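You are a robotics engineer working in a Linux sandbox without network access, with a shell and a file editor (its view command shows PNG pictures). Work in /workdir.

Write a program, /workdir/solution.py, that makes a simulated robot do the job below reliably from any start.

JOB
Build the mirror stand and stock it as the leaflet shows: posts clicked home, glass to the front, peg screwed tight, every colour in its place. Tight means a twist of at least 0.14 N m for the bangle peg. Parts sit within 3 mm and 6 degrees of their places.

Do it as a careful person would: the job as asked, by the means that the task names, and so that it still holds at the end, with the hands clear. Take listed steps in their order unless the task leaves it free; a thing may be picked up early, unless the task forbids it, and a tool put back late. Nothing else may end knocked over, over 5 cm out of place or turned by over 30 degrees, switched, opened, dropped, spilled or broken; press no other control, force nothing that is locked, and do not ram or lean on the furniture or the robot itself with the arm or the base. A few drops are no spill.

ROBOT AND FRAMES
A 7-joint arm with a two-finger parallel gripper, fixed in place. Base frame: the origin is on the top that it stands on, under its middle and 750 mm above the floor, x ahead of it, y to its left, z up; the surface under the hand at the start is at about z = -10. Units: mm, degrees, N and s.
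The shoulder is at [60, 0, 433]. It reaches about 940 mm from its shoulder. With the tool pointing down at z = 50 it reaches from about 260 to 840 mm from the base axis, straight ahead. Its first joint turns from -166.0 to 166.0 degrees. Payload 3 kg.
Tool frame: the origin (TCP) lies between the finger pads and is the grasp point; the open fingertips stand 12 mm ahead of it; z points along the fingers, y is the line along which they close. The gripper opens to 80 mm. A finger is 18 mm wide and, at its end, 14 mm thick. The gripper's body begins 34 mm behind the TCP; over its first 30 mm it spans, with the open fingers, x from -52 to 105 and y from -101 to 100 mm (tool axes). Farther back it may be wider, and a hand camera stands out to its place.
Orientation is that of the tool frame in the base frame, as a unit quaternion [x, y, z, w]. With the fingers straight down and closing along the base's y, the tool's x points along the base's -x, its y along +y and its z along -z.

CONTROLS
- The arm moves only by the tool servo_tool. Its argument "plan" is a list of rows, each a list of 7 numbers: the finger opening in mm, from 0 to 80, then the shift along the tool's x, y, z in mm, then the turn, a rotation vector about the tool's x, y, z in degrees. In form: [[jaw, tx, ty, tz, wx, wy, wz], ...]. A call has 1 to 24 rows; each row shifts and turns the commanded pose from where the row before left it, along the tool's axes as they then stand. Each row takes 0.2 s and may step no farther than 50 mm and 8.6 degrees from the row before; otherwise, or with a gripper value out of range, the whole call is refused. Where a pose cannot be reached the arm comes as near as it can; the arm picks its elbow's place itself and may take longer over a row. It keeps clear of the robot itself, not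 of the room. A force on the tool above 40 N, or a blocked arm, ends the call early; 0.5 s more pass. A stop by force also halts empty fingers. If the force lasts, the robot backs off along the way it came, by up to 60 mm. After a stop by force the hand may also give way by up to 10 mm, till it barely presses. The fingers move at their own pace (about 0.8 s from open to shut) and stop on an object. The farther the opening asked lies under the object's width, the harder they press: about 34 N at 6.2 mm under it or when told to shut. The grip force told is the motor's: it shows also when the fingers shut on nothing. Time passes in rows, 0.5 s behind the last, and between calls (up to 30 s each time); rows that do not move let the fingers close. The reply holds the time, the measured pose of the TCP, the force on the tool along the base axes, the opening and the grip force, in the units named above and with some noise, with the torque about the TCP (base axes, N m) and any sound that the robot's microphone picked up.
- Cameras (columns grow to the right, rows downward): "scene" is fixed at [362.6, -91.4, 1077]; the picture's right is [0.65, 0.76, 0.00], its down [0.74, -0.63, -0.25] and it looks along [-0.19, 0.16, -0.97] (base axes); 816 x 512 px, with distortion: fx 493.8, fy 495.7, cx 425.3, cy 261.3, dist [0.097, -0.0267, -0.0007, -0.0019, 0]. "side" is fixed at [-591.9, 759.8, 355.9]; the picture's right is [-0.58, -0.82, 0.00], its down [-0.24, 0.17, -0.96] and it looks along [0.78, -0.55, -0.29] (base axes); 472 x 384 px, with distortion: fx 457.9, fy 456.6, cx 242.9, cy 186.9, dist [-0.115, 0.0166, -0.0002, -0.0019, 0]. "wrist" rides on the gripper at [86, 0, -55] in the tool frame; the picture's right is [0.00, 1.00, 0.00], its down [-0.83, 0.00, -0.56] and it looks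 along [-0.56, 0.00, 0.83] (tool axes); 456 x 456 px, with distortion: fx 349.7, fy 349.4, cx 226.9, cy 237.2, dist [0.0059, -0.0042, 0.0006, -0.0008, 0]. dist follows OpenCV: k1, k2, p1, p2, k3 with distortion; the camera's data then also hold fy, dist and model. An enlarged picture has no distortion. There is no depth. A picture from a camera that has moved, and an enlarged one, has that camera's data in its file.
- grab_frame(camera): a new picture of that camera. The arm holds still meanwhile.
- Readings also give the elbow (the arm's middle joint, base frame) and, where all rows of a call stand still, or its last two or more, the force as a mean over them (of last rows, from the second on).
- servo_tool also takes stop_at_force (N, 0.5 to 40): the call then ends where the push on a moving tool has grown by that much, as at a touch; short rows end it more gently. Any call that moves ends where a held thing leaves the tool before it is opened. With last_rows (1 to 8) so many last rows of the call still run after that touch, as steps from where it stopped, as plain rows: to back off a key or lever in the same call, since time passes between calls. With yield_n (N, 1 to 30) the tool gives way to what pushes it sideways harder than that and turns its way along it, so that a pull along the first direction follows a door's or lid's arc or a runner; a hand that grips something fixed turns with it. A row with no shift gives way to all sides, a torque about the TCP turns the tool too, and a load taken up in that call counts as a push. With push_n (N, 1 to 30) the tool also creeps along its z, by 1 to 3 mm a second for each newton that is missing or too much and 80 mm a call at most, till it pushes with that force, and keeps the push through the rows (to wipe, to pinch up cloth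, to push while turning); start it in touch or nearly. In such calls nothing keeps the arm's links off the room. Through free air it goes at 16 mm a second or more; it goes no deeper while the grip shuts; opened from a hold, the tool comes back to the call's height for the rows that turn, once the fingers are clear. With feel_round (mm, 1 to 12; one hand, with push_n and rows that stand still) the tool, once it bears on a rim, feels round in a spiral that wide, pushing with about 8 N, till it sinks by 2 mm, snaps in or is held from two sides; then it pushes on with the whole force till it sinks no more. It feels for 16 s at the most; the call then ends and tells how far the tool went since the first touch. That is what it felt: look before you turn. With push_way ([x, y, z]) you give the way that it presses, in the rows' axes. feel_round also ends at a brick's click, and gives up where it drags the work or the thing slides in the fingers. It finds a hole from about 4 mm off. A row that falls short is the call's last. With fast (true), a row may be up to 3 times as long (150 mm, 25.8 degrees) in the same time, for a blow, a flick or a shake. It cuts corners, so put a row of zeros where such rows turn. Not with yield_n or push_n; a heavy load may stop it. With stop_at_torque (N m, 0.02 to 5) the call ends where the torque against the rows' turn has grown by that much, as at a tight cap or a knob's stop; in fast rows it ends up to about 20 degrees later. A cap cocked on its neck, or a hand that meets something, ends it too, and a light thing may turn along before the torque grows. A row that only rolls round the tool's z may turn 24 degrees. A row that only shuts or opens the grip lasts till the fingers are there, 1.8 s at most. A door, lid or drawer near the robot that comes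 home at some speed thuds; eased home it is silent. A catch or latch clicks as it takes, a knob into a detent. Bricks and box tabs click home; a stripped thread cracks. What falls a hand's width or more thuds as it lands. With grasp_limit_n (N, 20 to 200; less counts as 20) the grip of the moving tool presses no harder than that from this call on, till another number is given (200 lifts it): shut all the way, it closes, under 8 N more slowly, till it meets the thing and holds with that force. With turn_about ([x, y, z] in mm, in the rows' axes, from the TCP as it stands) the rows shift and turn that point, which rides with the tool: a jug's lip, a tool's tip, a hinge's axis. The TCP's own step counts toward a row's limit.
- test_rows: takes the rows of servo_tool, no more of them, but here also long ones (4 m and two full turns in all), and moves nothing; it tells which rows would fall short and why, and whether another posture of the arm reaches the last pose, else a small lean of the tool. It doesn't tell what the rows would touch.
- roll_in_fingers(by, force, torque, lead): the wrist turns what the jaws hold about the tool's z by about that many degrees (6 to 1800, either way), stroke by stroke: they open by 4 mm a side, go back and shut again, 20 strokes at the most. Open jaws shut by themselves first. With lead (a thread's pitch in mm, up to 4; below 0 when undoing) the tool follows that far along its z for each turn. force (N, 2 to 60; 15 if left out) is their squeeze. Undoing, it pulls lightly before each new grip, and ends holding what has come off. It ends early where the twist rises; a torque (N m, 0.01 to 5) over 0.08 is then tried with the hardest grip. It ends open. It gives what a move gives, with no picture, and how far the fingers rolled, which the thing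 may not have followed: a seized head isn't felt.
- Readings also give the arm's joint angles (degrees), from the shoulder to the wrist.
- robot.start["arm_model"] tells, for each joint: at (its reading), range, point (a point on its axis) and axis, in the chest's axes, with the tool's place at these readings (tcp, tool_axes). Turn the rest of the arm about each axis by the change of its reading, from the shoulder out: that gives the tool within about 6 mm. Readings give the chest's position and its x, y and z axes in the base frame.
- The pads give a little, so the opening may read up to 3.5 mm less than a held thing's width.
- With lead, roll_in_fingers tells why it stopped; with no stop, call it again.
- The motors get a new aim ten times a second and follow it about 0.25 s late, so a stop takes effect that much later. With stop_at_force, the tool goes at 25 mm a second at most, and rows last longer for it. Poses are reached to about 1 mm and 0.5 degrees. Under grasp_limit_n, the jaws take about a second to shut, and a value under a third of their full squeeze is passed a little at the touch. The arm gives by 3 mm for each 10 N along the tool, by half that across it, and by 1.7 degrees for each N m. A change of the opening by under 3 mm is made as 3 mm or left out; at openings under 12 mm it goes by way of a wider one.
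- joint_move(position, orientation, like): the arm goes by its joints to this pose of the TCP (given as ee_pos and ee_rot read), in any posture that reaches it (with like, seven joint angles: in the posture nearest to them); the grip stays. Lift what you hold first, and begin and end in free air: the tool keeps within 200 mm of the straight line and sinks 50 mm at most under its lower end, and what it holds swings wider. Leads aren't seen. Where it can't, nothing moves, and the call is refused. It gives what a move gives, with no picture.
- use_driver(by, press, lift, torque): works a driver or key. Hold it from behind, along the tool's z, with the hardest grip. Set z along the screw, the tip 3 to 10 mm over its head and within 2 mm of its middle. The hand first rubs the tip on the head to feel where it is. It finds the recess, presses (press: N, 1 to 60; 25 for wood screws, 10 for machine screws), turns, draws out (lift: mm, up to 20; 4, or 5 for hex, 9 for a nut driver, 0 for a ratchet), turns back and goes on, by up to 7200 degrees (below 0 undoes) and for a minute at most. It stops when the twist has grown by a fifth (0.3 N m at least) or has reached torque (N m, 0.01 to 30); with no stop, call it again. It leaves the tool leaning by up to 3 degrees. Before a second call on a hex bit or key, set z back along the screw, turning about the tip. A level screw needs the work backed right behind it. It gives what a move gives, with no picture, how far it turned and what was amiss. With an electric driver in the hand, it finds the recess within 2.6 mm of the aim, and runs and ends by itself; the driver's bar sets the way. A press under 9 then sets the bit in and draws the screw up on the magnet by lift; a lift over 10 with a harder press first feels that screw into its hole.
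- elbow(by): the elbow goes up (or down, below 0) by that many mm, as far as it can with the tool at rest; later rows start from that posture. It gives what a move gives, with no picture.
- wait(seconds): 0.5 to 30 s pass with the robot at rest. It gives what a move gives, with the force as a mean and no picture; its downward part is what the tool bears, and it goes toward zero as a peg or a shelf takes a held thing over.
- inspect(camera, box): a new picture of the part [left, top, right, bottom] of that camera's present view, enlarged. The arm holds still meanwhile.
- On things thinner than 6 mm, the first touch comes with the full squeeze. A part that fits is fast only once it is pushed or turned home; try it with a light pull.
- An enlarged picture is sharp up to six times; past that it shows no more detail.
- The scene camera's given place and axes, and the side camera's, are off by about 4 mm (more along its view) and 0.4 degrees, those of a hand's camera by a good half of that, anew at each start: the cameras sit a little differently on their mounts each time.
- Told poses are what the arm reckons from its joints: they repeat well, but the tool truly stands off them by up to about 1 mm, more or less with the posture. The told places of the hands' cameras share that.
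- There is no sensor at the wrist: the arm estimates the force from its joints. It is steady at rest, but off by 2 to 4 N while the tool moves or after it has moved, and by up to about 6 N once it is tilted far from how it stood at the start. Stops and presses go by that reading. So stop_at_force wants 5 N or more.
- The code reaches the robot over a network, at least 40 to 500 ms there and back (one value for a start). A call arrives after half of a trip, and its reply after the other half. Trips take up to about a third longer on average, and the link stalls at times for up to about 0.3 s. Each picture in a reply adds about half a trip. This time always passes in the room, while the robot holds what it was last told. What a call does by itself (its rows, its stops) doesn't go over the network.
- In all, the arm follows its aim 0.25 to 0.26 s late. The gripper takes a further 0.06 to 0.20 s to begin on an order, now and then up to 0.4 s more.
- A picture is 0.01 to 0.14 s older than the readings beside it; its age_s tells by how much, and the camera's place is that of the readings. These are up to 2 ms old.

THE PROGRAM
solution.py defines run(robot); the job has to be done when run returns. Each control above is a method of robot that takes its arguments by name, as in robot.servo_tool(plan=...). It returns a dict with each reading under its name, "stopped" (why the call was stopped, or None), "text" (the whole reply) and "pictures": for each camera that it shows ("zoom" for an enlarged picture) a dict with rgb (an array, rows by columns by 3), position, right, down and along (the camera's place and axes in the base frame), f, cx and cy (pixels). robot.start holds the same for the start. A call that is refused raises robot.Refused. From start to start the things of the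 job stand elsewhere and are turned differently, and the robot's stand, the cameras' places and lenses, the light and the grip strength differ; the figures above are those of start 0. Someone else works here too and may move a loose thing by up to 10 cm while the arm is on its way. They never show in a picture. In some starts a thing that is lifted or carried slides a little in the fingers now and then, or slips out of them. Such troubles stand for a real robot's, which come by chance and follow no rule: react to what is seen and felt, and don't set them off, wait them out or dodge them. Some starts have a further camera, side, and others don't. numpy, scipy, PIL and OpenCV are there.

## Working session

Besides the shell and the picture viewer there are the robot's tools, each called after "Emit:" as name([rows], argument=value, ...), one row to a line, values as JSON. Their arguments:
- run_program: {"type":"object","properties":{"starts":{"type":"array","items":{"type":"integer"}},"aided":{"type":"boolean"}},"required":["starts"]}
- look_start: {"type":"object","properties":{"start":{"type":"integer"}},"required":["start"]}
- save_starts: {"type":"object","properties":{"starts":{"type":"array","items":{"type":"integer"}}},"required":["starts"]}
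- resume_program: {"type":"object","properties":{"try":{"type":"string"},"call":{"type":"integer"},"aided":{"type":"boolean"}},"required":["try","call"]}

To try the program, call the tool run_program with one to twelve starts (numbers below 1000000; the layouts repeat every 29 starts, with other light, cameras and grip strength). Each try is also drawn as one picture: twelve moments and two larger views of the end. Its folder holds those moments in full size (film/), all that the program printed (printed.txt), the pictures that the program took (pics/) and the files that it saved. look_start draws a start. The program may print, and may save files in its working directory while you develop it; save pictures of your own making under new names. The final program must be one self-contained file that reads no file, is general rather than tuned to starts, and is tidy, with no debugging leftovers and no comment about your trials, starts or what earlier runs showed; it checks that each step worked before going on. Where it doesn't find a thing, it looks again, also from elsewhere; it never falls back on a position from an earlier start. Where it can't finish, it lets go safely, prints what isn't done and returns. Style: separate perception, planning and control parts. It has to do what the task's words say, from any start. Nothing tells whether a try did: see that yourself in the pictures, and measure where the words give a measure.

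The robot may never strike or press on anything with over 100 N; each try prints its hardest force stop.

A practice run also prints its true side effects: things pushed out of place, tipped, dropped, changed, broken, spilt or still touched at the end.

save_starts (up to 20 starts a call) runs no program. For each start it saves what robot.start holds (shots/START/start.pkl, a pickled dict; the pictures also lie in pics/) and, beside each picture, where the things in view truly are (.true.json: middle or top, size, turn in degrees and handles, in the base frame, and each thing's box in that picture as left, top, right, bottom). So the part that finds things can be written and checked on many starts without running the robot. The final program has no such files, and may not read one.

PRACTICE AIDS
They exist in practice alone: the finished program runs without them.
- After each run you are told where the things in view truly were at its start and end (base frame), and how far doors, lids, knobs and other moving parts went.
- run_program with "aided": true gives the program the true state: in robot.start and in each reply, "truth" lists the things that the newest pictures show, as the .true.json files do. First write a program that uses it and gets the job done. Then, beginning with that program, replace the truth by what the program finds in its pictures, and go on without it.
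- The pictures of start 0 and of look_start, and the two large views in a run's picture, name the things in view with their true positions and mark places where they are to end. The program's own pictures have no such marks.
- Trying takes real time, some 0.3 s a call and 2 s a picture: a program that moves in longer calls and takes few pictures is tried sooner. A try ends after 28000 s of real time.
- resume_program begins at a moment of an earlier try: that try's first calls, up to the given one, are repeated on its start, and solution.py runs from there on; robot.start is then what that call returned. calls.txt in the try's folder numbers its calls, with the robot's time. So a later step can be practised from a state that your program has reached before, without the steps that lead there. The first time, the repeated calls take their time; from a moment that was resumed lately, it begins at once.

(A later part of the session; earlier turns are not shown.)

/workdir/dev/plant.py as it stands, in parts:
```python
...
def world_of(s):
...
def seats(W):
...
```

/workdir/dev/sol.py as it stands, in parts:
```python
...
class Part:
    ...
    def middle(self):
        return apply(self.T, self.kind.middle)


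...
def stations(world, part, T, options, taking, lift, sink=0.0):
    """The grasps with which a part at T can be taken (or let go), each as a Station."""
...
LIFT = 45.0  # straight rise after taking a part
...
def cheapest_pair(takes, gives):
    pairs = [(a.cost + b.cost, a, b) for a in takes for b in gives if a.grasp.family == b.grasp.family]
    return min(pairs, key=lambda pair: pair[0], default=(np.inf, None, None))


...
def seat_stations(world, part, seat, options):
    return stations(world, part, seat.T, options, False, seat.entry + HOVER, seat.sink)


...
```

```bash
cd /workdir && cat dev/parts/60_control.py dev/plant.py dev/build.py dev/tr.py; ls dev/parts; cat dev/parts/0*
```

```text
# ======================================================================= control


class Setback(Exception):
    """A step did not work out; the job may try it again."""


class Arm:
    """The robot's controls in terms of poses, with its latest readings."""

    def __init__(self, robot):
        self.robot, self.reading = robot, robot.start
        self.jaw = 80.0
        self.mount = np.eye(4)  # the wrist camera's true pose in its told one
        self.sounds = ""

    def call(self, control, **arguments):
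        try:
            reply = getattr(self.robot, control)(**arguments)
        except self.robot.Refused as refusal:
            raise Setback(f"{control} was refused: {refusal}") from refusal
        if "ee_pos" in reply:
            self.reading = reply
        self.sounds += " ".join(line for line in reply["text"].splitlines() if line.startswith(("sound", "heard")))
        return reply

    @property
    def tool(self):
        T = pose(*self.reading["ee_pos"])
        T[:3, :3] = Rotation.from_quat(self.reading["ee_rot"]).as_matrix()
        return T

    @property
    def joints(self):
        return np.array(self.reading["joint angles"], float)

    @property
    def width(self):
        return self.reading["grip_width"]

    @property
    def force(self):
        return np.array(self.reading.get("mean force", self.reading["force"]), float)

    def rows(self, poses, step=40.0, angle=8.0):
        rows, at = [], self.tool
        for goal in poses:
            D = inv(at) @ goal
            n = 1 + int(max(norm(D[:3, 3]) / step, norm(rotvec(D)) / angle))
            points = [blend(at, goal, k / n) for k in range(n + 1)]
            steps = [inv(a) @ b for a, b in zip(points, points[1:])]
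            rows += [[float(v) for v in (self.jaw, *S[:3, 3], *rotvec(S))] for S in steps]
            at = goal
        return rows

    def move(self, *poses, step=40.0, **options):
        """Moves the tool in straight lines; tells whether something stopped it."""
        rows = self.rows(poses, step)
        for k in range(0, len(rows), 24):
            if self.call("servo_tool", plan=rows[k:k + 24], **options)["stopped"]:
                return True
        return False

    def set_jaw(self, opening, **options):
        self.jaw = float(opening)
        self.call("servo_tool", plan=[[self.jaw, 0, 0, 0, 0, 0, 0]] * 3, **options)

    def take_posture(self, q):
        T = arm_frames(q)[0, 7]
        return self.call("joint_move", position=T[:3, 3].tolist(),
                         orientation=Rotation.from_matrix(T[:3, :3]).as_quat().tolist(), like=q.tolist())["stopped"]

    def follow(self, path):
        """Leads the tool along a joint path, and brings the elbow back to it where it strays."""
        tools = arm_frames(path)[:, 7]
        marks = [0]
        for k in range(1, len(path) - 1):
            D = inv(tools[marks[-1]]) @ tools[k + 1]
            if norm(D[:3, 3]) > 44 or norm(rotvec(D)) > 8:
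                marks.append(k)
        marks = marks[1:] + [len(path) - 1]
        for part in np.array_split(marks, 1 + len(marks) // 20):
            if self.move(*tools[part], step=48.0):
                raise Setback("the arm was stopped on its way")
            off = inv(tools[part[-1]]) @ self.tool
            astray = norm(off[:3, 3]) > 8 or norm(rotvec(off)) > 3
            if (astray or abs(self.joints - path[part[-1]]).max() > 25) and self.take_posture(path[part[-1]]):
                raise Setback("the arm was stopped on its way")

    def look(self, points, margin=8.0):
        """An enlarged wrist picture of some points and a margin round them."""
        lens = self.robot.start["pictures"]["wrist"]
        size = lens["rgb"].shape[0]
        p = apply(inv(self.tool @ CAMERA @ self.mount), points)
        depth = np.maximum(p[:, 2:], 20)
        uv, pad = (lens["cx"], lens["cy"]) + lens["f"] * p[:, :2] / depth, lens["f"] * margin / depth
        low, high = np.clip((uv - pad).min(0), 0, size), np.clip((uv + pad).max(0), 0, size)
        side = int(np.clip((high - low).max(), size / 5, size))
        left, top = (int(v) for v in np.clip((low + high - side) / 2, 0, size - side))
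        reply = self.call("inspect", camera="wrist", box=[left, top, left + side, top + side])
        view = View(reply["pictures"]["zoom"], self.mount)
        view.blinds = finger_boxes(self.width).grown(0.5).at(view.told @ inv(CAMERA)) + STAND + TRUNK
        return view

    def overview(self):
        """The scene camera's whole view."""
        height, width = self.robot.start["pictures"]["scene"]["rgb"].shape[:2]
        return View(self.call("inspect", camera="scene", box=[0, 0, width, height])["pictures"]["zoom"])
from vis import *
from tr import truth
import time,sys
LAY=pickle.load(open('/workdir/dev/lay.pkl','rb'))
def truth_pose(t,kind):
    c=t['centre'];lying=t['tilt']>30
    if not lying: return pose(*c,t['yaw'])@pose(z=-kind.height/2)
    y=t['yaw']-(90 if 'brush' in t['name'] else 0)
    return pose(*c,y)@turn(y=t['tilt'])@pose(z=-kind.height/2)
def world_of(s):
    W=World();T=truth(s);d={t['name']:t for t in T};z=d['mirror']['foot_top_z'][0]
    B,A,S=[t.copy() for t in LAY[s]];B[2,3]=z-6+BOARD_THICKNESS
    W.board=B;W.parts_tray=truth_pose(d['mirror'],MIRROR)@pose(0,-95);W.stock_tray=truth_pose(d['white blusher brush'],BLUSHER_BRUSH)@pose(20,-90);W.stock_tray[2,3]=z
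    W.leaflet=B@pose(0,172,-21)@turn(x=-30)
    posts=iter(['second post','first post'])
    for t in T:
        p=W.parts[next(posts) if 'post' in t['name'] else t['name']];p.T=truth_pose(t,p.kind)
    return W
def seats(W):
    B=W.board;o={}
    for n,xy in zip(('first post','second post'),MORTISES[::-1]): o[n]=Seat(B@pose(*xy,-TENON),TENON)
    o['mirror']=Seat(B@pose(0,55),126);o['top rail']=Seat(B@pose(0,55,126),10);o['bangle peg']=Seat(B@pose(*STUD),13)
    o['brush holder']=Seat(B@pose(*HOLDER_POCKET,-12),12);o['lipstick rack']=Seat(B@pose(*RACK_POCKET,-12),12,5)
    for n,x in SOCKETS.items(): o[n]=Seat(o['lipstick rack'].T@pose(x,0,4),24,15)
    for n in ('yellow nail polish','teal nail polish'): o[n]=Seat(B@pose(*WELLS[n],-12),12,4)
    o['bangle']=Seat(B@pose(*STUD),52,12)
    for n,y in BRUSH_HOLES.items(): o[n]=Seat(o['brush holder'].T@pose(0,y,5),40,26)
    return o
if __name__=='__main__':
  for s in map(int,sys.argv[1:]):
    W=world_of(s);t0=time.time();out=[]
    for n,seat in seats(W).items():
        p=W.parts[n]
        c,a,b,to=plan_transfer(W,p,seat,(lambda g:g.lean==0) if 'peg' in n else (lambda g:True))
        if c>3: out.append(f"{n[:10]}:{c:.1f}"+(f"/l{a.grasp.lean}/h{b.height:.0f}" if a else '')+('/RE' if to is not seat else ''))
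        p.T=seat.T
    print(s,round(time.time()-t0),' '.join(out),flush=True)
import glob,sys
src=''.join(open(f).read() for f in sorted(glob.glob('/workdir/dev/parts/*.py')))
open('/workdir/dev/sol.py','w').write(src)
if len(sys.argv)>1:
    extra='' if sys.argv[1]=='final' else '\n\n'+''.join(open('/workdir/dev/'+a).read() for a in sys.argv[1:])
    open('/workdir/solution.py','w').write(src+extra)
import json,glob,pickle
def truth(s):
    out=[]
    for c in ('scene','side','wrist'):
        try: T=json.load(open(f'/workdir/shots/{s}/pics/000_{c}.true.json'))['things']
        except Exception: continue
        for t in T:
            if not any(o['name']==t['name'] and o['centre']==t['centre'] for o in out): out.append(t)
    return out
10_geom.py
20_kit.py
30_view.py
32_layout.py
50_plan.py
52_plan2.py
60_control.pycat: 'dev/parts/0*': No such file or directory
```

```bash
cd /workdir && cat dev/parts/30_view.py dev/parts/32_layout.py dev/vis.py dev/mont.py dev/lay.py
```

```text
# ==================================================================== perception


class View:
    """An enlarged (hence undistorted) picture and the pose of its camera."""

    def __init__(self, picture, mount=np.eye(4)):
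        axes = np.column_stack([picture[k] for k in ("right", "down", "along")])
        u, _, vt = np.linalg.svd(axes)
        self.told = np.eye(4)
        self.told[:3, :3], self.told[:3, 3] = u @ vt, picture["position"]
        self.T = self.told @ mount
        self.f, self.centre = picture["f"], np.array([picture["cx"], picture["cy"]])
        self.rgb = np.asarray(picture["rgb"], np.float32)
        self.size = np.array(self.rgb.shape[1::-1])
        self.log = np.log(cv2.GaussianBlur(self.rgb, (0, 0), 0.9) + 12)
        self.blinds = Boxes()  # the robot's own parts in this picture
        self._edge_maps = {}

    @property
    def eye(self):
        return self.T[:3, 3]

    def pixels(self, in_camera):
        return self.centre + self.f * in_camera[..., :2] / np.maximum(in_camera[..., 2:], 1.0)

    def project(self, points):
        return self.pixels(apply(inv(self.T), points))

    def inside(self, uv, margin=2.0):
        return ((uv >= margin) & (uv <= self.size - 1 - margin)).all(-1)

    def sees(self, points, blinds=Boxes()):
        return self.inside(self.project(points)) & ~(blinds + self.blinds).hide(points, self.eye)

    def edge_map(self, radius):
        """For eight directions, how clear an edge lies within a radius of each pixel."""
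        radius = int(round(radius))
        if radius not in self._edge_maps:
            gx, gy = (cv2.Sobel(self.log, -1, *order) / 8 for order in ((1, 0), (0, 1)))
            xx, yy, xy = (gx * gx).sum(2), (gy * gy).sum(2), (gx * gy).sum(2)
            direction, clear = np.arctan2(2 * xy, xx - yy) / 2, (xx + yy) / (xx + yy + 0.04 ** 2)
            disc = cv2.getStructuringElement(cv2.MORPH_ELLIPSE, (2 * radius + 1,) * 2)
            maps = [cv2.dilate(clear * np.cos(direction - k * np.pi / 8) ** 8, disc) for k in range(8)]
            self._edge_maps[radius] = np.stack([cv2.GaussianBlur(m, (0, 0), 0.3 + radius / 2) for m in maps])
        return self._edge_maps[radius]

    def on_level(self, uv, z):
        """Where the rays of some pixels meet a level plane."""
        xy = (np.asarray(uv, float) - self.centre) / self.f
        ray = np.concatenate([xy, np.ones_like(xy[..., :1])], -1) @ self.T[:3, :3].T
        return self.eye + ray * (z - self.eye[2]) / np.minimum(ray[..., 2:], -1e-3)


def sample(image, uv):
    """Bilinear samples of an image at an array of pixel places."""
    flat = uv.reshape(-1, 2).astype(np.float32)
    width = 1024
    grid = np.pad(flat, ((0, -len(flat) % width), (0, 0))).reshape(-1, width, 2)
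    values = cv2.remap(image, grid, None, cv2.INTER_LINEAR, borderMode=cv2.BORDER_REPLICATE)
    return values.reshape(grid.shape[0] * width, -1)[:len(flat)].reshape(uv.shape[:-1] + image.shape[2:])


class Trace:
    """The picture edges that lie near a shape's visible edges in one view."""

    STEPS = 41
    CLEAR = 0.03  # step in log brightness per pixel that makes a clear edge

    def __init__(self, view, shape, in_camera, reach, blinds):
        self.view = view
        rows = shape.visible(inv(in_camera)[:3, 3])
        p = apply(in_camera, rows[:, :3])
        keep = view.inside(view.pixels(p)) & (p[:, 2] > 20)
        keep[keep] = ~(blinds + view.blinds).hide(apply(view.T, p[keep]), view.eye)
        self.share = keep.mean() if len(keep) else 0.0
        rows, p = rows[keep], p[keep]
        self.points, self.uv = rows[:, :3], view.pixels(p)
        self.scale = view.f / p[:, 2]
        tangent = view.pixels(p + rows[:, 3:6] @ in_camera[:3, :3].T) - self.uv
        self.length = np.minimum(norm(tangent) / self.scale, 1)
        tangent = unit(tangent)
        self.normal = tangent[:, ::-1] * (1, -1)
        self.offset = self.strength = np.zeros((0, 1))
        if len(p):
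            self._find_edges(tangent, np.maximum(reach * self.scale, 4.0))

    def _find_edges(self, tangent, reach):
        offset = reach[:, None] * np.linspace(-1, 1, self.STEPS)
        spacing = offset[:, 1:2] - offset[:, :1]
        half = np.maximum(0.7, spacing / 2)[..., None] * self.normal[:, None]
        line = self.uv[:, None] + offset[..., None] * self.normal[:, None]
        line = line + np.array([-1.5, 0, 1.5])[:, None, None, None] * tangent[:, None]
        step = norm((sample(self.view.log, line + half) - sample(self.view.log, line - half)).mean(0)) / 1.4
        left, mid, right = step[:, :-2], step[:, 1:-1], step[:, 2:]
        peak = (mid >= left) & (mid > right)
        shift = np.clip(0.5 * (right - left) / np.maximum(2 * mid - left - right, 1e-9), -0.5, 0.5)
        self.offset = offset[:, 1:-1] + shift * spacing
        self.strength = np.where(peak, mid, 0)

    def moved(self, in_camera):
        """How far each sample moves across its edge, in pixels, for another pose."""
        return ((self.view.pixels(apply(in_camera, self.points)) - self.uv) * self.normal).sum(1)

    def match(self, moved, tolerance):
        """For each sample the way to its likeliest edge, in pixels, and the trust in that edge."""
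        way = self.offset - moved[:, None]
        near = np.exp(-0.5 * (way / np.maximum(tolerance * self.scale, 1.0)[:, None]) ** 2)
        best = np.arange(len(way)), (np.minimum(self.strength, 8 * self.CLEAR) ** 0.7 * near).argmax(1)
        strength = self.strength[best]
        return way[best], near[best] * strength ** 2 / (strength ** 2 + self.CLEAR ** 2)


class Fit:
    """Adjusts the numbers x till the shapes' edges lie on the pictures' edges.

    scene(x) lists (view, shape, the shape's pose in that camera); spread is how
    far each number is expected to lie from zero, reach how far off an edge may be.
    """

    def __init__(self, scene, spread, reach=4.0, blinds=Boxes(), finest=0.4):
        spread = np.asarray(spread, float)
        self.x = np.zeros(len(spread))
        tolerance = reach / 2
        while True:
            self.traces = [Trace(*item, 2.5 * tolerance, blinds) for item in scene(self.x)]
            self._settle(scene, spread, tolerance)
            if tolerance <= finest:
                break
            tolerance = max(finest, tolerance * 0.6)
        trust = [t.match(m, finest * 1.5)[1] for t, m in zip(self.traces, self._moved(scene, self.x))]
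        self.trust = np.concatenate(trust)
        length = np.concatenate([t.length for t in self.traces])
        self.score = (self.trust * length).sum() / (length.sum() + 2)
        self.share = max(t.share for t in self.traces)

    def _moved(self, scene, x):
        return [t.moved(item[2]) for t, item in zip(self.traces, scene(x))]

    def _settle(self, scene, spread, tolerance):
        scale = np.concatenate([t.scale for t in self.traces])
        length = np.concatenate([t.length for t in self.traces])
        noise = np.hypot(1.0, scale * tolerance)
        h = 0.01
        J = np.column_stack([np.concatenate(self._moved(scene, self.x + d)) / h for d in np.eye(len(spread)) * h])
        for _ in range(4):
            matches = [t.match(m, tolerance) for t, m in zip(self.traces, self._moved(scene, self.x))]
            way, trust = (np.concatenate(part) for part in zip(*matches))
            JW = J.T * (trust * length / noise ** 2)
            self.covariance = np.linalg.inv(JW @ J + np.diag(spread ** -2.0))
            self.x = self.x + self.covariance @ (JW @ way - self.x / spread ** 2)


def refine(views, shape, T, spread, reach=3.0, blinds=Boxes(), finest=0.4):
    """The pose near T at which a shape fits the views, and that fit.

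    spread gives the expected error along and about the base axes.
    """
    middle = pose(*apply(T, shape.edges.points.mean(0)))
    local, cameras = inv(middle) @ T, [inv(view.T) @ middle for view in views]

    def scene(x):
        moved = twist(x) @ local
        return [(view, shape, camera @ moved) for view, camera in zip(views, cameras)]

    fit = Fit(scene, np.maximum(spread, 1e-3), reach, blinds, finest)
    return middle @ twist(fit.x) @ local, fit


def disc_grid(radius, step):
    line = np.arange(-(radius // step), radius // step + 1) * step
    grid = np.array([(x, y, 0.0) for x in line for y in line])
    return grid[norm(grid) <= radius]


def sweep(views, shape, poses, radius, step, blinds=Boxes(), most=90):
    """Slides a shape level about each pose; gives the best edge score and place for each, best first."""
    shifts, found = disc_grid(radius, step), []
    for T in poses:
        total, weight = np.zeros(len(shifts)), np.zeros(len(shifts))
        for view in views:
            rows = shape.visible(apply(inv(T), view.eye))
            rows = rows[np.linspace(0, len(rows) - 1, min(most, len(rows))).astype(int)]
            points = apply(T, rows[:, :3])
            shown = ~(blinds + view.blinds).hide(points, view.eye)
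            scale = view.f / norm(points.mean(0) - view.eye)
            along = view.project(points + rows[:, 3:6] @ T[:3, :3].T) - view.project(points)
            direction = np.rint(np.arctan2(along[:, 1], along[:, 0]) * 8 / np.pi + 4).astype(int) % 8
            length = norm(along) / max(norm(along).sum(), 1e-6)
            uv = view.pixels(apply(inv(view.T), points) + (shifts @ view.T[:3, :3])[:, None])
            counts = view.inside(uv) * shown * length
            u, v = np.moveaxis(np.clip(uv + 0.5, 0, view.size - 1).astype(int), 2, 0)
            total += (view.edge_map(min(0.5 * step * scale, 20))[direction, v, u] * counts).sum(1)
            weight += counts.sum(1)
        score = total / (weight + 0.15)
        found.append((score.max(), shifted(T, shifts[score.argmax()])))
    return sorted(found, key=lambda item: -item[0])


def spun(T, angles, about=(0, 0, 0)):
    """The pose turned about the upright through one of its points, by each angle."""
    pivot = pose(*apply(T, about))
    return [pivot @ pose(yaw=a) @ inv(pivot) @ T for a in angles]


def calibrate(board_views, finger_views, board):
    """How the wrist camera sits on its mount, and the board's pose, from views of board and fingers."""
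    mount = np.eye(4)

    def scene(x):
        M, B = mount @ twist(x[:6]), board @ pose(*x[6:])
        return ([(view, FINGER_MARKS, inv(CAMERA @ M)) for view in finger_views]
                + [(view, BOARD, inv(view.told @ M) @ B) for view in used])

    used = []
    starts = []
    for shift in itertools.product((-1.5, 1.5), (-1.5, 1.5), (0,)):
        mount = pose(*shift)
        fit = Fit(scene, [2, 2, 2] + [0.01] * 7, 3.0, finest=0.15)
        starts.append((fit.score, mount @ twist(fit.x[:6])))
    mount = max(starts, key=lambda item: item[0])[1]
    for view in board_views:
        view.T = view.told @ mount
    guesses = [raised(T, dz) for T in spun(board, np.arange(-4.5, 5, 1.5)) for dz in (-12, -6, 0, 6, 12)]
    board = sweep(board_views, BOARD, guesses, 36, 4)[0][1]
    board = refine(board_views, BOARD, board, (4, 4, 4, 0, 0, 2), 6)[0]
    used = board_views
    fit = Fit(scene, [1, 1, 1, 0.3, 0.3, 0.3, 2, 2, 2, 1], 2.0)
    return mount @ twist(fit.x[:6]), board @ pose(*fit.x[6:]), fit.score


def log_colour(rgb):
    """Log brightness, log of red over green and log of green over blue."""
    log = np.log(rgb + 4.0)
    return np.stack([log.mean(-1), log[..., 0] - log[..., 1], log[..., 1] - log[..., 2]], -1)


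def ramp(value, zero, one):
    return np.clip((value - zero) / (one - zero), 0, 1)


class TableMap:
    """The colours of the table top as the scene camera sees them, to find the board and the trays."""

    CELL = 5.0
    CORNER = np.array([-600.0, -1100.0])

    def __init__(self):
        self.grid = self.CORNER + self.CELL * np.dstack(np.meshgrid(np.arange(350), np.arange(440)))
        self.walnut = self.bamboo = np.zeros(self.grid.shape[:2], np.float32)

    def add(self, view):
        uv = view.project(np.dstack([self.grid, np.full(self.grid.shape[:2], 8.0)]))
        seen = view.inside(uv)
        colour = log_colour(sample(cv2.GaussianBlur(view.rgb, (0, 0), 1.2), uv))
        light, red, yellow = np.moveaxis(colour - np.median(colour[seen], 0), 2, 0)
        seen = seen * ramp(light, -1.6, -1.2)
        walnut = seen * ramp(red, 0.15, 0.25) * ramp(yellow, 0.0, 0.1) * ramp(yellow - red, 0.1, 0.02)
        bamboo = seen * ramp(red, 0.08, 0.15) * ramp(yellow, 0.2, 0.3) * ramp(yellow - red, 0.02, 0.1)
        self.walnut = np.maximum(self.walnut, walnut).astype(np.float32)
        self.bamboo = np.maximum(self.bamboo, bamboo).astype(np.float32)

    def _rectangle(self, likeness, half, yaws, near=None):
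        """The pose of the rectangle that the colour fills best, and how well it does."""
        cells = self.CELL * np.dstack(np.meshgrid(np.arange(-44, 45), np.arange(-44, 45)))
        best = (-np.inf, None)
        for yaw in yaws:
            outside = (abs(cells @ pose(yaw=yaw)[:2, :2]) - half).max(2)
            body = ramp(outside, 2.5, -2.5)
            kernel = (body - (1 - body) * (outside < 15)) / body.sum()
            score = cv2.filter2D(likeness, -1, kernel.astype(np.float32), borderType=cv2.BORDER_CONSTANT)
            if near is not None:
                score[norm(self.grid - near[:2]) > 200] = -1
            at = np.unravel_index(score.argmax(), score.shape)
            if score[at] > best[0]:
                best = (score[at], pose(*self.grid[at], 0, yaw))
        return best

    def layout(self):
        """The rough poses of the board and the two trays, and how well the worst of them shows."""
        shown, board = self._rectangle(self.walnut, (170, 75), np.arange(0, 180, 2.0))
        if apply(inv(board), (0, 0, 0))[1] > 0:  # its front faces the robot
            board = board @ pose(yaw=180)
        poses = [raised(board, BOARD_THICKNESS - 5)]
        for side in (-1, 1):
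            score, tray = self._rectangle(self.bamboo, TRAY_HALF, yaw_of(board) + np.arange(-40, 41, 2.0),
                                          apply(board, (side * 330, 0, 0)))
            poses.append(raised(tray, TRAY_FLOOR - 5))
            shown = min(shown, score / 0.8)
        return poses, shown
from sol import *
from mont import mont
import pickle,json,glob
def load_pic(path):
    d=json.load(open(path[:-4]+'.json'));d['rgb']=cv2.imread(path)[...,::-1];return d
def draw(view,items,s=1,trust=None):
    im=cv2.resize(np.ascontiguousarray(view.rgb[...,::-1]).astype(np.uint8),None,fx=s,fy=s,interpolation=cv2.INTER_CUBIC)
    for shape,T in items:
        rows=shape.visible(apply(inv(T),view.eye))
        for u,v in (view.project(apply(T,rows[:,:3]))+.5)*s-.5:
            if abs(u)<5000 and abs(v)<5000: cv2.circle(im,(int(u*16),int(v*16)),12,(0,255,0),-1,cv2.LINE_AA,4)
    return im
def ortho(view,T,x0,x1,y0,y1,res,grid=10):
    xs=np.arange(x0,x1,res);ys=np.arange(y1,y0,-res);X,Y=np.meshgrid(xs,ys)
    im=sample(view.rgb,view.project(apply(T,np.dstack([X,Y,0*X]))))[...,::-1]
    im=np.ascontiguousarray(255*(im/255)**.75).astype(np.uint8)
    if grid:
      o=im.copy()
      for g in np.arange(np.ceil(x0/grid)*grid,x1,grid):
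        u=int(round((g-x0)/res));cv2.line(o,(u,0),(u,9999),(0,255,0),1)
      for g in np.arange(np.ceil(y0/grid)*grid,y1,grid):
        u=int(round((y1-g)/res));cv2.line(o,(0,u),(9999,u),(0,255,0),1)
      im=cv2.addWeighted(im,.75,o,.25,0)
      for g in np.arange(np.ceil(x0/grid)*grid,x1,grid): cv2.putText(im,'%g'%g,(int((g-x0)/res)+1,10),0,.33,(0,255,255))
      for g in np.arange(np.ceil(y0/grid)*grid,y1,grid): cv2.putText(im,'%g'%g,(0,int((y1-g)/res)-1),0,.33,(0,255,255))
    return im
import sys,cv2,numpy as np
def mont(ims,cols,out,scale=1,labels=None):
    ims=[cv2.resize(i,None,fx=scale,fy=scale,interpolation=cv2.INTER_AREA if scale<1 else cv2.INTER_CUBIC) for i in ims]
    h=max(i.shape[0] for i in ims);w=max(i.shape[1] for i in ims)
    rows=(len(ims)+cols-1)//cols
    M=np.zeros((rows*h,cols*w,3),np.uint8)
    for k,i in enumerate(ims):
        if i.ndim==2: i=np.dstack([i]*3)
        M[k//cols*h:k//cols*h+i.shape[0],k%cols*w:k%cols*w+i.shape[1]]=i
        if labels: cv2.putText(M,str(labels[k]),(k%cols*w+3,k//cols*h+15),0,0.5,(0,255,255),1)
    cv2.imwrite(out,M)
if __name__=='__main__':
    out,cols,scale=sys.argv[1],int(sys.argv[2]),float(sys.argv[3])
    mont([cv2.imread(f) for f in sys.argv[4:]],cols,out,scale,[f[-24:] for f in sys.argv[4:]])
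from vis import *
from tr import truth
def undist(p):
    K=np.array([[p['f'],0,p['cx']],[0,p['fy'],p['cy']],[0,0,1]]);K2=K.copy();K2[1,1]=p['f']
    return View({**p,'rgb':cv2.undistort(p['rgb'],K,np.array(p['dist']),None,K2)})
if __name__=='__main__':
  import os
  out={}
  for s in sorted(map(int,os.listdir('../shots'))):
    P=pickle.load(open(f'../shots/{s}/start.pkl','rb'))['pictures']
    m=TableMap();m.add(undist(P['scene']));poses,sh=m.layout();s0=sh
    if sh<.8: m.add(undist(P['side']));poses,sh=m.layout()
    mir=[t for t in truth(s) if t['name']=='mirror'][0]
    B=poses[0];out[s]=poses
    print(s,round(s0,2),round(sh,2),apply(inv(poses[1]),mir['centre'])[:2].round(),round(wrap(mir['yaw']-yaw_of(poses[1]))),[((inv(B)@T)[:2,3].round().tolist(),round(yaw_of(inv(B)@T))) for T in poses[1:]],inv(B)[:2,3].round(),round(yaw_of(B)))
  pickle.dump(out,open('lay.pkl','wb'))
```

View /workdir/start0/pics/000_scene.png

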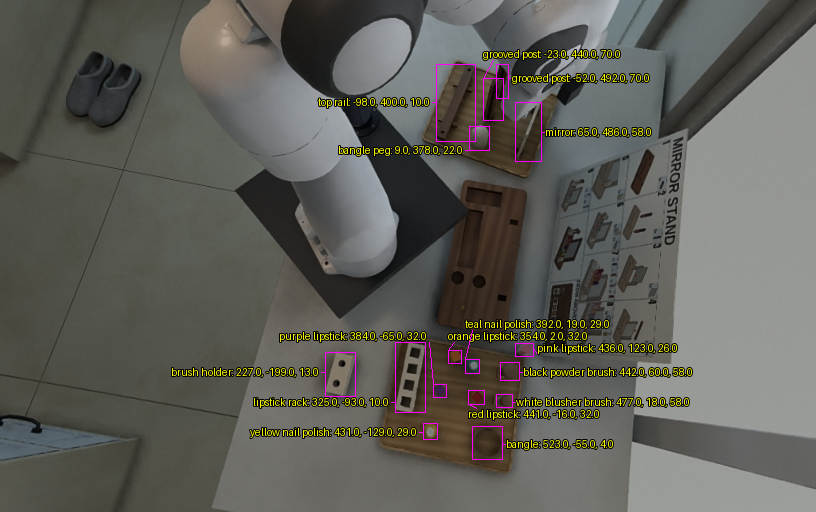

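```bash
cd /workdir && ls runs/006_start2/pics runs/007_start2 runs/007_start2/pics dev/v | head -150; cat runs/007_start2/calls.txt | head -30
```

```text
dev/v:
a.png
b.png
c.png
d.png

runs/006_start2/pics:
000_scene.json
000_scene.png
000_side.json
000_side.png
000_wrist.json
000_wrist.png
004_zoom.json
004_zoom.png
007_zoom.json
007_zoom.png
009_zoom.json
009_zoom.png
012_zoom.json
012_zoom.png
014_zoom.json
014_zoom.png
017_zoom.json
017_zoom.png
021_zoom.json
021_zoom.png
025_zoom.json
025_zoom.png
029_zoom.json
029_zoom.png
032_zoom.json
032_zoom.png
035_zoom.json
035_zoom.png
039_zoom.json
039_zoom.png
042_zoom.json
042_zoom.png
046_zoom.json
046_zoom.png
049_zoom.json
049_zoom.png
052_zoom.json
052_zoom.png
054_zoom.json
054_zoom.png
057_zoom.json
057_zoom.png
059_zoom.json
059_zoom.png
062_zoom.json
062_zoom.png
064_zoom.json
064_zoom.png
067_zoom.json
067_zoom.png
069_zoom.json
069_zoom.png
072_zoom.json
072_zoom.png
074_zoom.json
074_zoom.png
078_zoom.json
078_zoom.png
080_zoom.json
080_zoom.png
083_zoom.json
083_zoom.png
085_zoom.json
085_zoom.png
087_zoom.json
087_zoom.png
090_zoom.json
090_zoom.png
092_zoom.json
092_zoom.png
093_zoom.json
093_zoom.png
094_zoom.json
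094_zoom.png
095_zoom.json
095_zoom.png

runs/007_start2:
calls.txt
film
film.png
log.pkl
pics
printed.txt
solution.py

runs/007_start2/pics:
000_scene.json
000_scene.png
000_side.json
000_side.png
000_wrist.json
000_wrist.png
003_zoom.json
003_zoom.png
004_zoom.json
004_zoom.png
005_zoom.json
005_zoom.png
006_zoom.json
006_zoom.png
007_zoom.json
007_zoom.png
010_zoom.json
010_zoom.png
013_zoom.json
013_zoom.png
017_zoom.json
017_zoom.png
020_zoom.json
020_zoom.png
023_zoom.json
023_zoom.png
024_zoom.json
024_zoom.png
025_zoom.json
025_zoom.png
026_zoom.json
026_zoom.png
027_zoom.json
027_zoom.png
028_zoom.json
028_zoom.png
029_zoom.json
029_zoom.png
032_zoom.json
032_zoom.png
034_zoom.json
034_zoom.png
038_zoom.json
038_zoom.png
041_zoom.json
041_zoom.png
045_zoom.json
045_zoom.png
046_zoom.json
046_zoom.png
047_zoom.json
047_zoom.png
048_zoom.json
048_zoom.png
056_zoom.json
056_zoom.png
1 1.0 s servo_tool
2 4.5 s servo_tool
3 4.6 s inspect
4 4.7 s inspect
5 4.8 s inspect
6 5.0 s inspect
7 5.1 s inspect
8 8.6 s servo_tool
9 8.7 s inspect
10 11.2 s servo_tool
11 11.2 s inspect
12 17.2 s servo_tool
13 20.6 s servo_tool
14 20.7 s inspect
15 23.6 s servo_tool
16 23.6 s inspect
17 29.1 s servo_tool
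18 29.2 s inspect
19 29.3 s inspect
20 29.5 s inspect
21 29.6 s inspect
22 29.8 s inspect
23 29.9 s inspect
24 30.1 s inspect
25 37.2 s servo_tool
26 37.3 s inspect
27 42.0 s servo_tool
28 42.1 s inspect
29 47.5 s servo_tool
30 50.7 s servo_tool
```

```bash
cd /workdir && python3 dev/mont.py dev/v/a.png 7 0.55 runs/006_start2/pics/0[0-8]*_zoom.png runs/006_start2/pics/09[02]_zoom.png
```

```text
(no output)
```

View /workdir/dev/v/a.png

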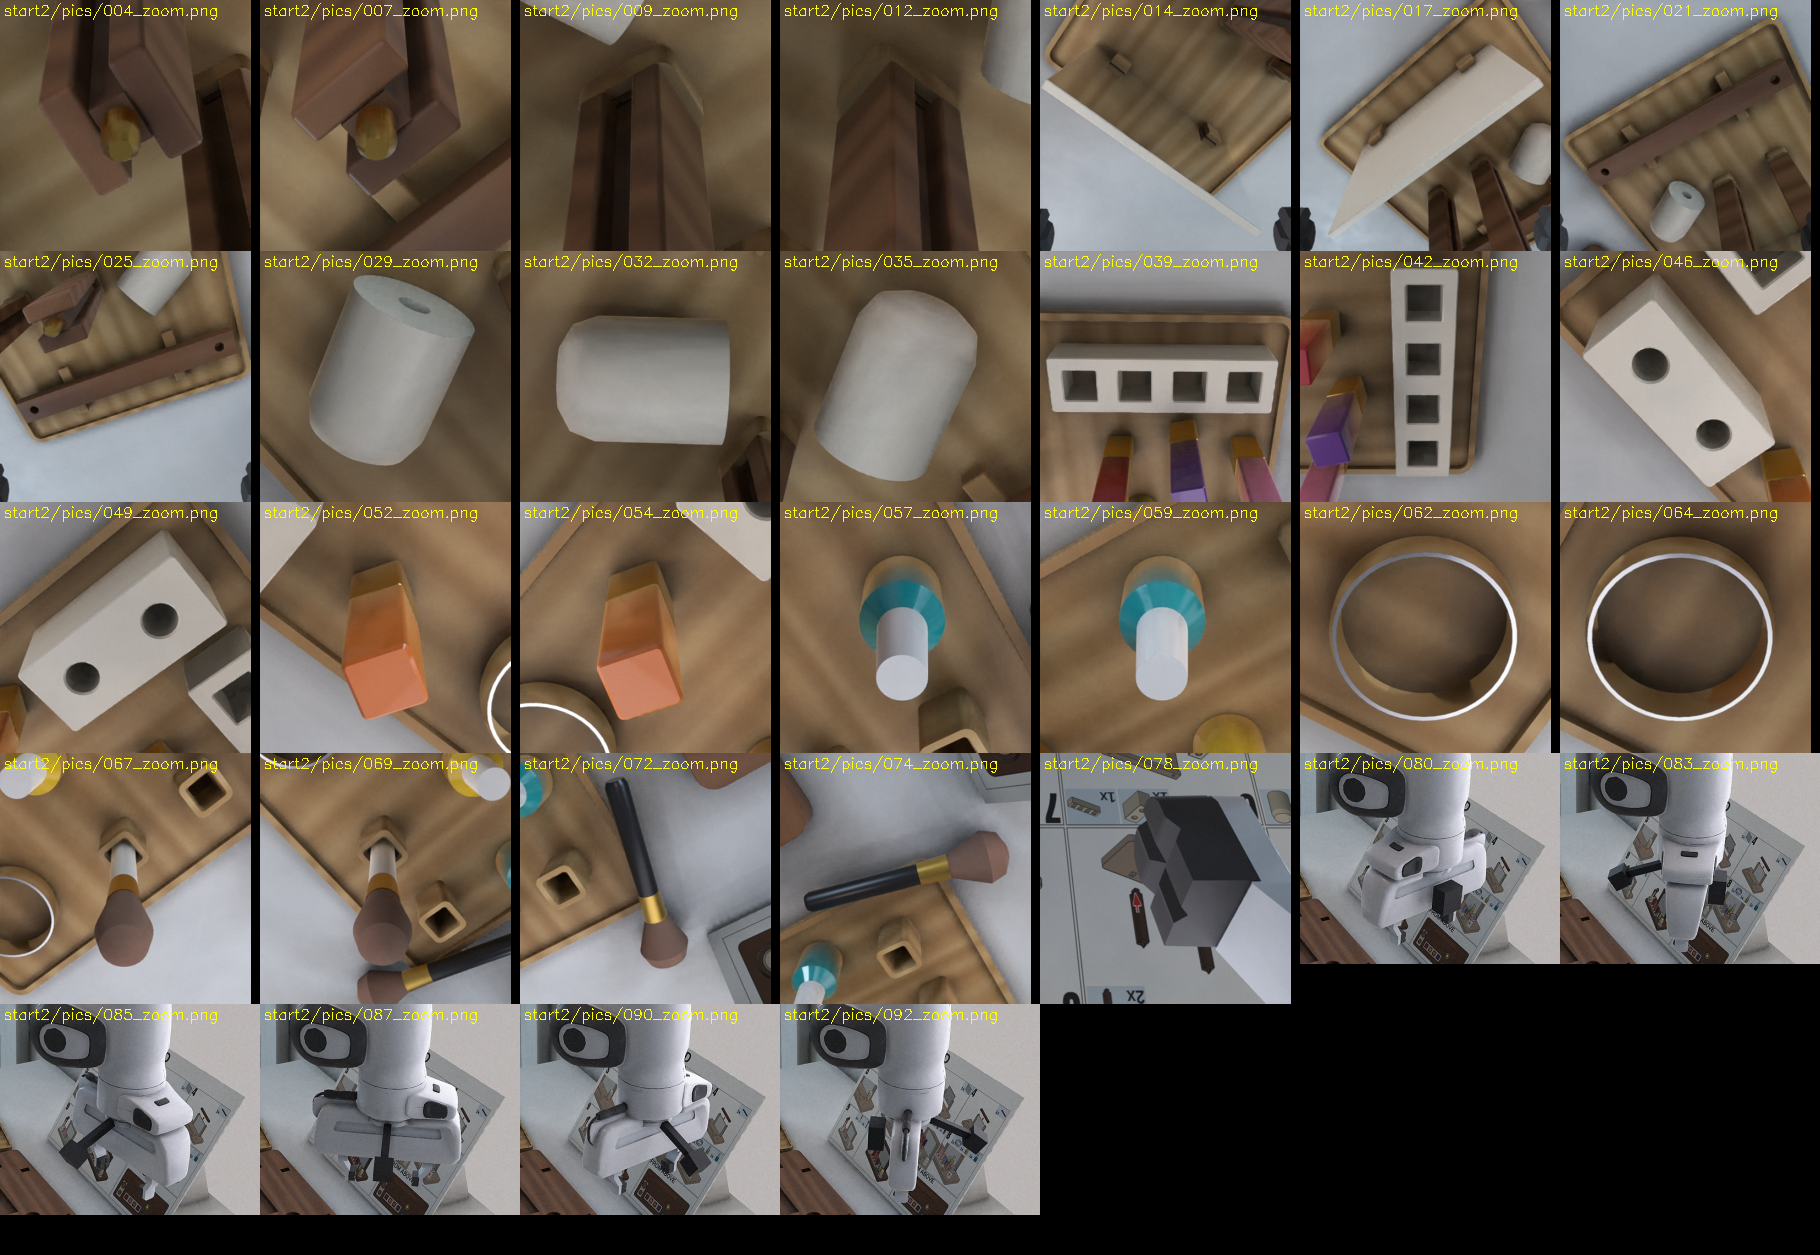

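```bash
cd /workdir && ls runs/003_start5/pics runs/005_start22/pics | grep png | head -60; python3 dev/mont.py dev/v/a.png 3 0.6 runs/006_start2/pics/09[345]_zoom.png runs/003_start5/pics/*zoom.png
```

```text
000_scene.png
000_side.png
000_wrist.png
002_zoom.png
003_zoom.png
004_zoom.png
005_zoom.png
006_zoom.png
007_zoom.png
008_zoom.png
009_zoom.png
010_zoom.png
011_wrist.png
000_scene.png
000_side.png
000_wrist.png
```

View /workdir/dev/v/a.png

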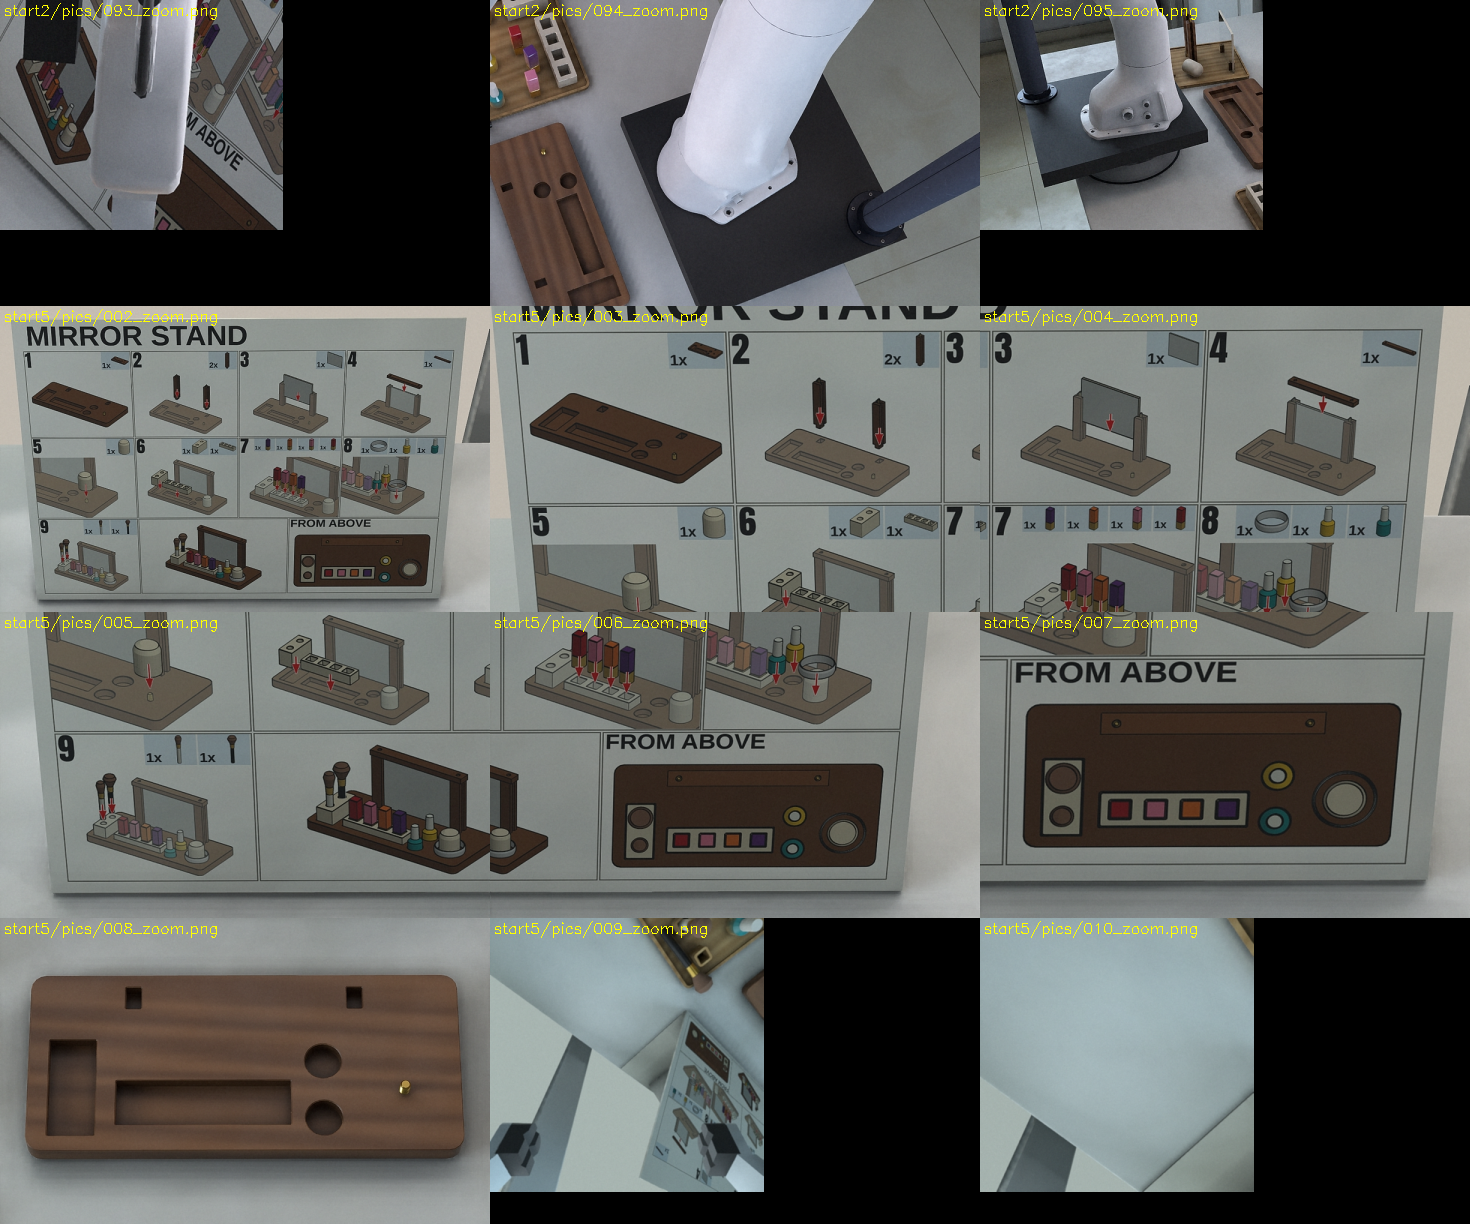

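```bash
cd /workdir/dev && cat > dbg.py <<'E'
from plant import *
import sol
for s in map(int,sys.argv[1:]):
    W=world_of(s);out=[]
    for n,seat in seats(W).items():
        p=W.parts[n]
        cnt=[]
        orig=sol.with_postures
        def wp(found,o,l):
            r=orig(found,o,l);cnt.append((len(found),len(r)));return r
        sol.with_postures=wp
        t=stations(W,p,p.T,p.kind.grasps,True,LIFT);g=seat_stations(W,p,seat,p.kind.grasps)
        sol.with_postures=orig
        c=cheapest_pair(t,g)[0]
        if c>6: print(s,n,round(c,1),cnt,sorted({x.grasp.lean for x in t}),sorted({x.grasp.lean for x in g}),p.middle.round(),seat.T[:3,3].round())
        p.T=seat.T
E
python3 build.py; time python3 dbg.py 0 1 2 5 6 13 22
```

```text
0 lipstick rack inf [(8, 8), (0, 0)] [-20, -10, 0, 10, 20] [] [325. -93.  10.] [178. 204.  -1.]
0 red lipstick inf [(17, 12), (0, 0)] [-20, -10, 10, 20, 30, 40, 50] [] [441. -16.  32.] [147. 243.   3.]
0 pink lipstick inf [(11, 9), (0, 0)] [-20, -10, 10, 20, 30] [] [436. 123.  26.] [168. 217.   3.]
0 orange lipstick inf [(60, 37), (5, 0)] [-50, -40, -30, -20, -10, 0, 10, 20, 30, 40, 50] [] [354.   2.  32.] [188. 191.   3.]
0 purple lipstick inf [(67, 51), (5, 0)] [-50, -40, -30, -20, -10, 0, 10, 20, 30, 40, 50] [] [384. -65.  32.] [208. 165.   3.]
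0 teal nail polish inf [(17, 11), (3, 0)] [-45, 0, 45] [] [392.  19.  29.] [225. 122.  -1.]
1 lipstick rack inf [(1, 1), (0, 0)] [50] [] [362. -98.  19.] [188. 195.   8.]
1 pink lipstick inf [(75, 60), (0, 0)] [-50, -40, -30, -20, -10, 0, 10, 20, 30, 40, 50] [] [368. -12.  41.] [177. 208.  12.]
1 orange lipstick inf [(83, 77), (7, 0)] [-50, -40, -30, -20, -10, 0, 10, 20, 30, 40, 50] [] [ 462. -141.   41.] [199. 183.  12.]
1 purple lipstick inf [(54, 52), (7, 0)] [-50, -40, -30, -20, -10, 0, 10, 20, 30, 40, 50] [] [435.  36.  41.] [221. 159.  12.]
1 teal nail polish inf [(40, 29), (10, 0)] [-45, 0, 45] [] [419.  -9.  38.] [241. 117.   8.]
1 bangle inf [(0, 0), (24, 21)] [] [-30, -15, 0, 15, 30] [573. -45.  13.] [300.  85.  20.]
2 bangle peg inf [(2, 1), (75, 40)] [-50] [-45, -40, -35, 0, 35, 40, 45, 50] [250. 259.  25.] [ 285. -145.   20.]
2 lipstick rack inf [(3, 2), (0, 0)] [-10, 10] [] [ 195. -325.   19.] [275.  12.   8.]
2 red lipstick inf [(65, 60), (16, 0)] [-50, -40, -30, -20, -10, 0, 10, 20, 30, 40, 50] [] [ 256. -356.   41.] [275.  62.  12.]
2 pink lipstick inf [(64, 60), (8, 0)] [-50, -40, -30, -20, -10, 0, 10, 20, 30, 40, 50] [] [ 258. -266.   41.] [275.  29.  12.]
2 orange lipstick inf [(84, 77), (8, 0)] [-50, -40, -30, -20, -10, 0, 10, 20, 30, 40, 50] [] [ 293. -435.   41.] [275.  -4.  12.]
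2 purple lipstick inf [(84, 68), (8, 0)] [-50, -40, -30, -20, -10, 0, 10, 20, 30, 40, 50] [] [ 244. -310.   41.] [275. -37.  12.]
2 teal nail polish inf [(35, 23), (8, 0)] [-45, 0, 45] [] [ 327. -273.   38.] [262. -82.   8.]
2 black powder brush inf [(0, 0), (60, 21)] [] [-45, 45, 90] [ 408. -245.   17.] [308. 115.  13.]
5 bangle peg inf [(3, 0), (87, 55)] [] [-50, -45, -40, -35, 0, 35, 40, 45, 50] [715. 388.  19.] [458.  69.  14.]
5 lipstick rack inf [(19, 17), (0, 0)] [-20, -10, 0, 10, 20, 30, 40, 50] [] [286.   2.  13.] [555. 192.   2.]
5 yellow nail polish inf [(32, 24), (4, 0)] [-45, 0, 45] [] [ 354. -100.   32.] [519.  99.   2.]
5 black powder brush inf [(0, 0), (67, 39)] [] [-45, 0, 45] [ 451. -132.   12.] [649. 247.   7.]
6 brush holder inf [(0, 0), (64, 64)] [] [-40, -30, -20, -10, 0, 10, 20, 30, 40, 50] [202. -93.  21.] [614. 245.   1.]
6 lipstick rack inf [(0, 0), (0, 0)] [] [] [269.  -3.  12.] [535. 177.   1.]
6 yellow nail polish inf [(39, 29), (4, 0)] [-45, 0, 45] [] [332. -83.  31.] [499.  84.   1.]
6 black powder brush inf [(8, 6), (66, 40)] [-90, 90] [-45, 0, 45] [ 442. -292.    4.] [629. 232.   6.]
13 top rail inf [(0, 0), (152, 152)] [] [-60, -50, -40, -30, -20, -10, 0, 10, 20, 30, 40, 50, 60] [182.  87.  18.] [ 355. -217.  145.]
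13 lipstick rack inf [(114, 95), (0, 0)] [-30, -20, -10, 0, 10, 20, 30, 40, 50] [] [  35. -411.   12.] [ 266. -182.    7.]
13 white blusher brush inf [(180, 115), (49, 0)] [-45, 0, 45, 90] [] [ 362. -519.   65.] [263. -79.  12.]
22 top rail inf [(0, 0), (152, 152)] [] [-60, -50, -40, -30, -20, -10, 0, 10, 20, 30, 40, 50, 60] [178. -17.  12.] [ 360. -339.  139.]
22 lipstick rack inf [(108, 108), (0, 0)] [-30, -20, -10, 0, 10, 20, 30, 40, 50] [] [  62. -575.    6.] [ 272. -301.    1.]
22 black powder brush inf [(0, 0), (60, 45)] [] [-45, 0, 45, 90] [ 385. -579.   10.] [ 312. -200.    6.]
real	1m56.423s
user	1m56.217s
sys	0m0.296s
```

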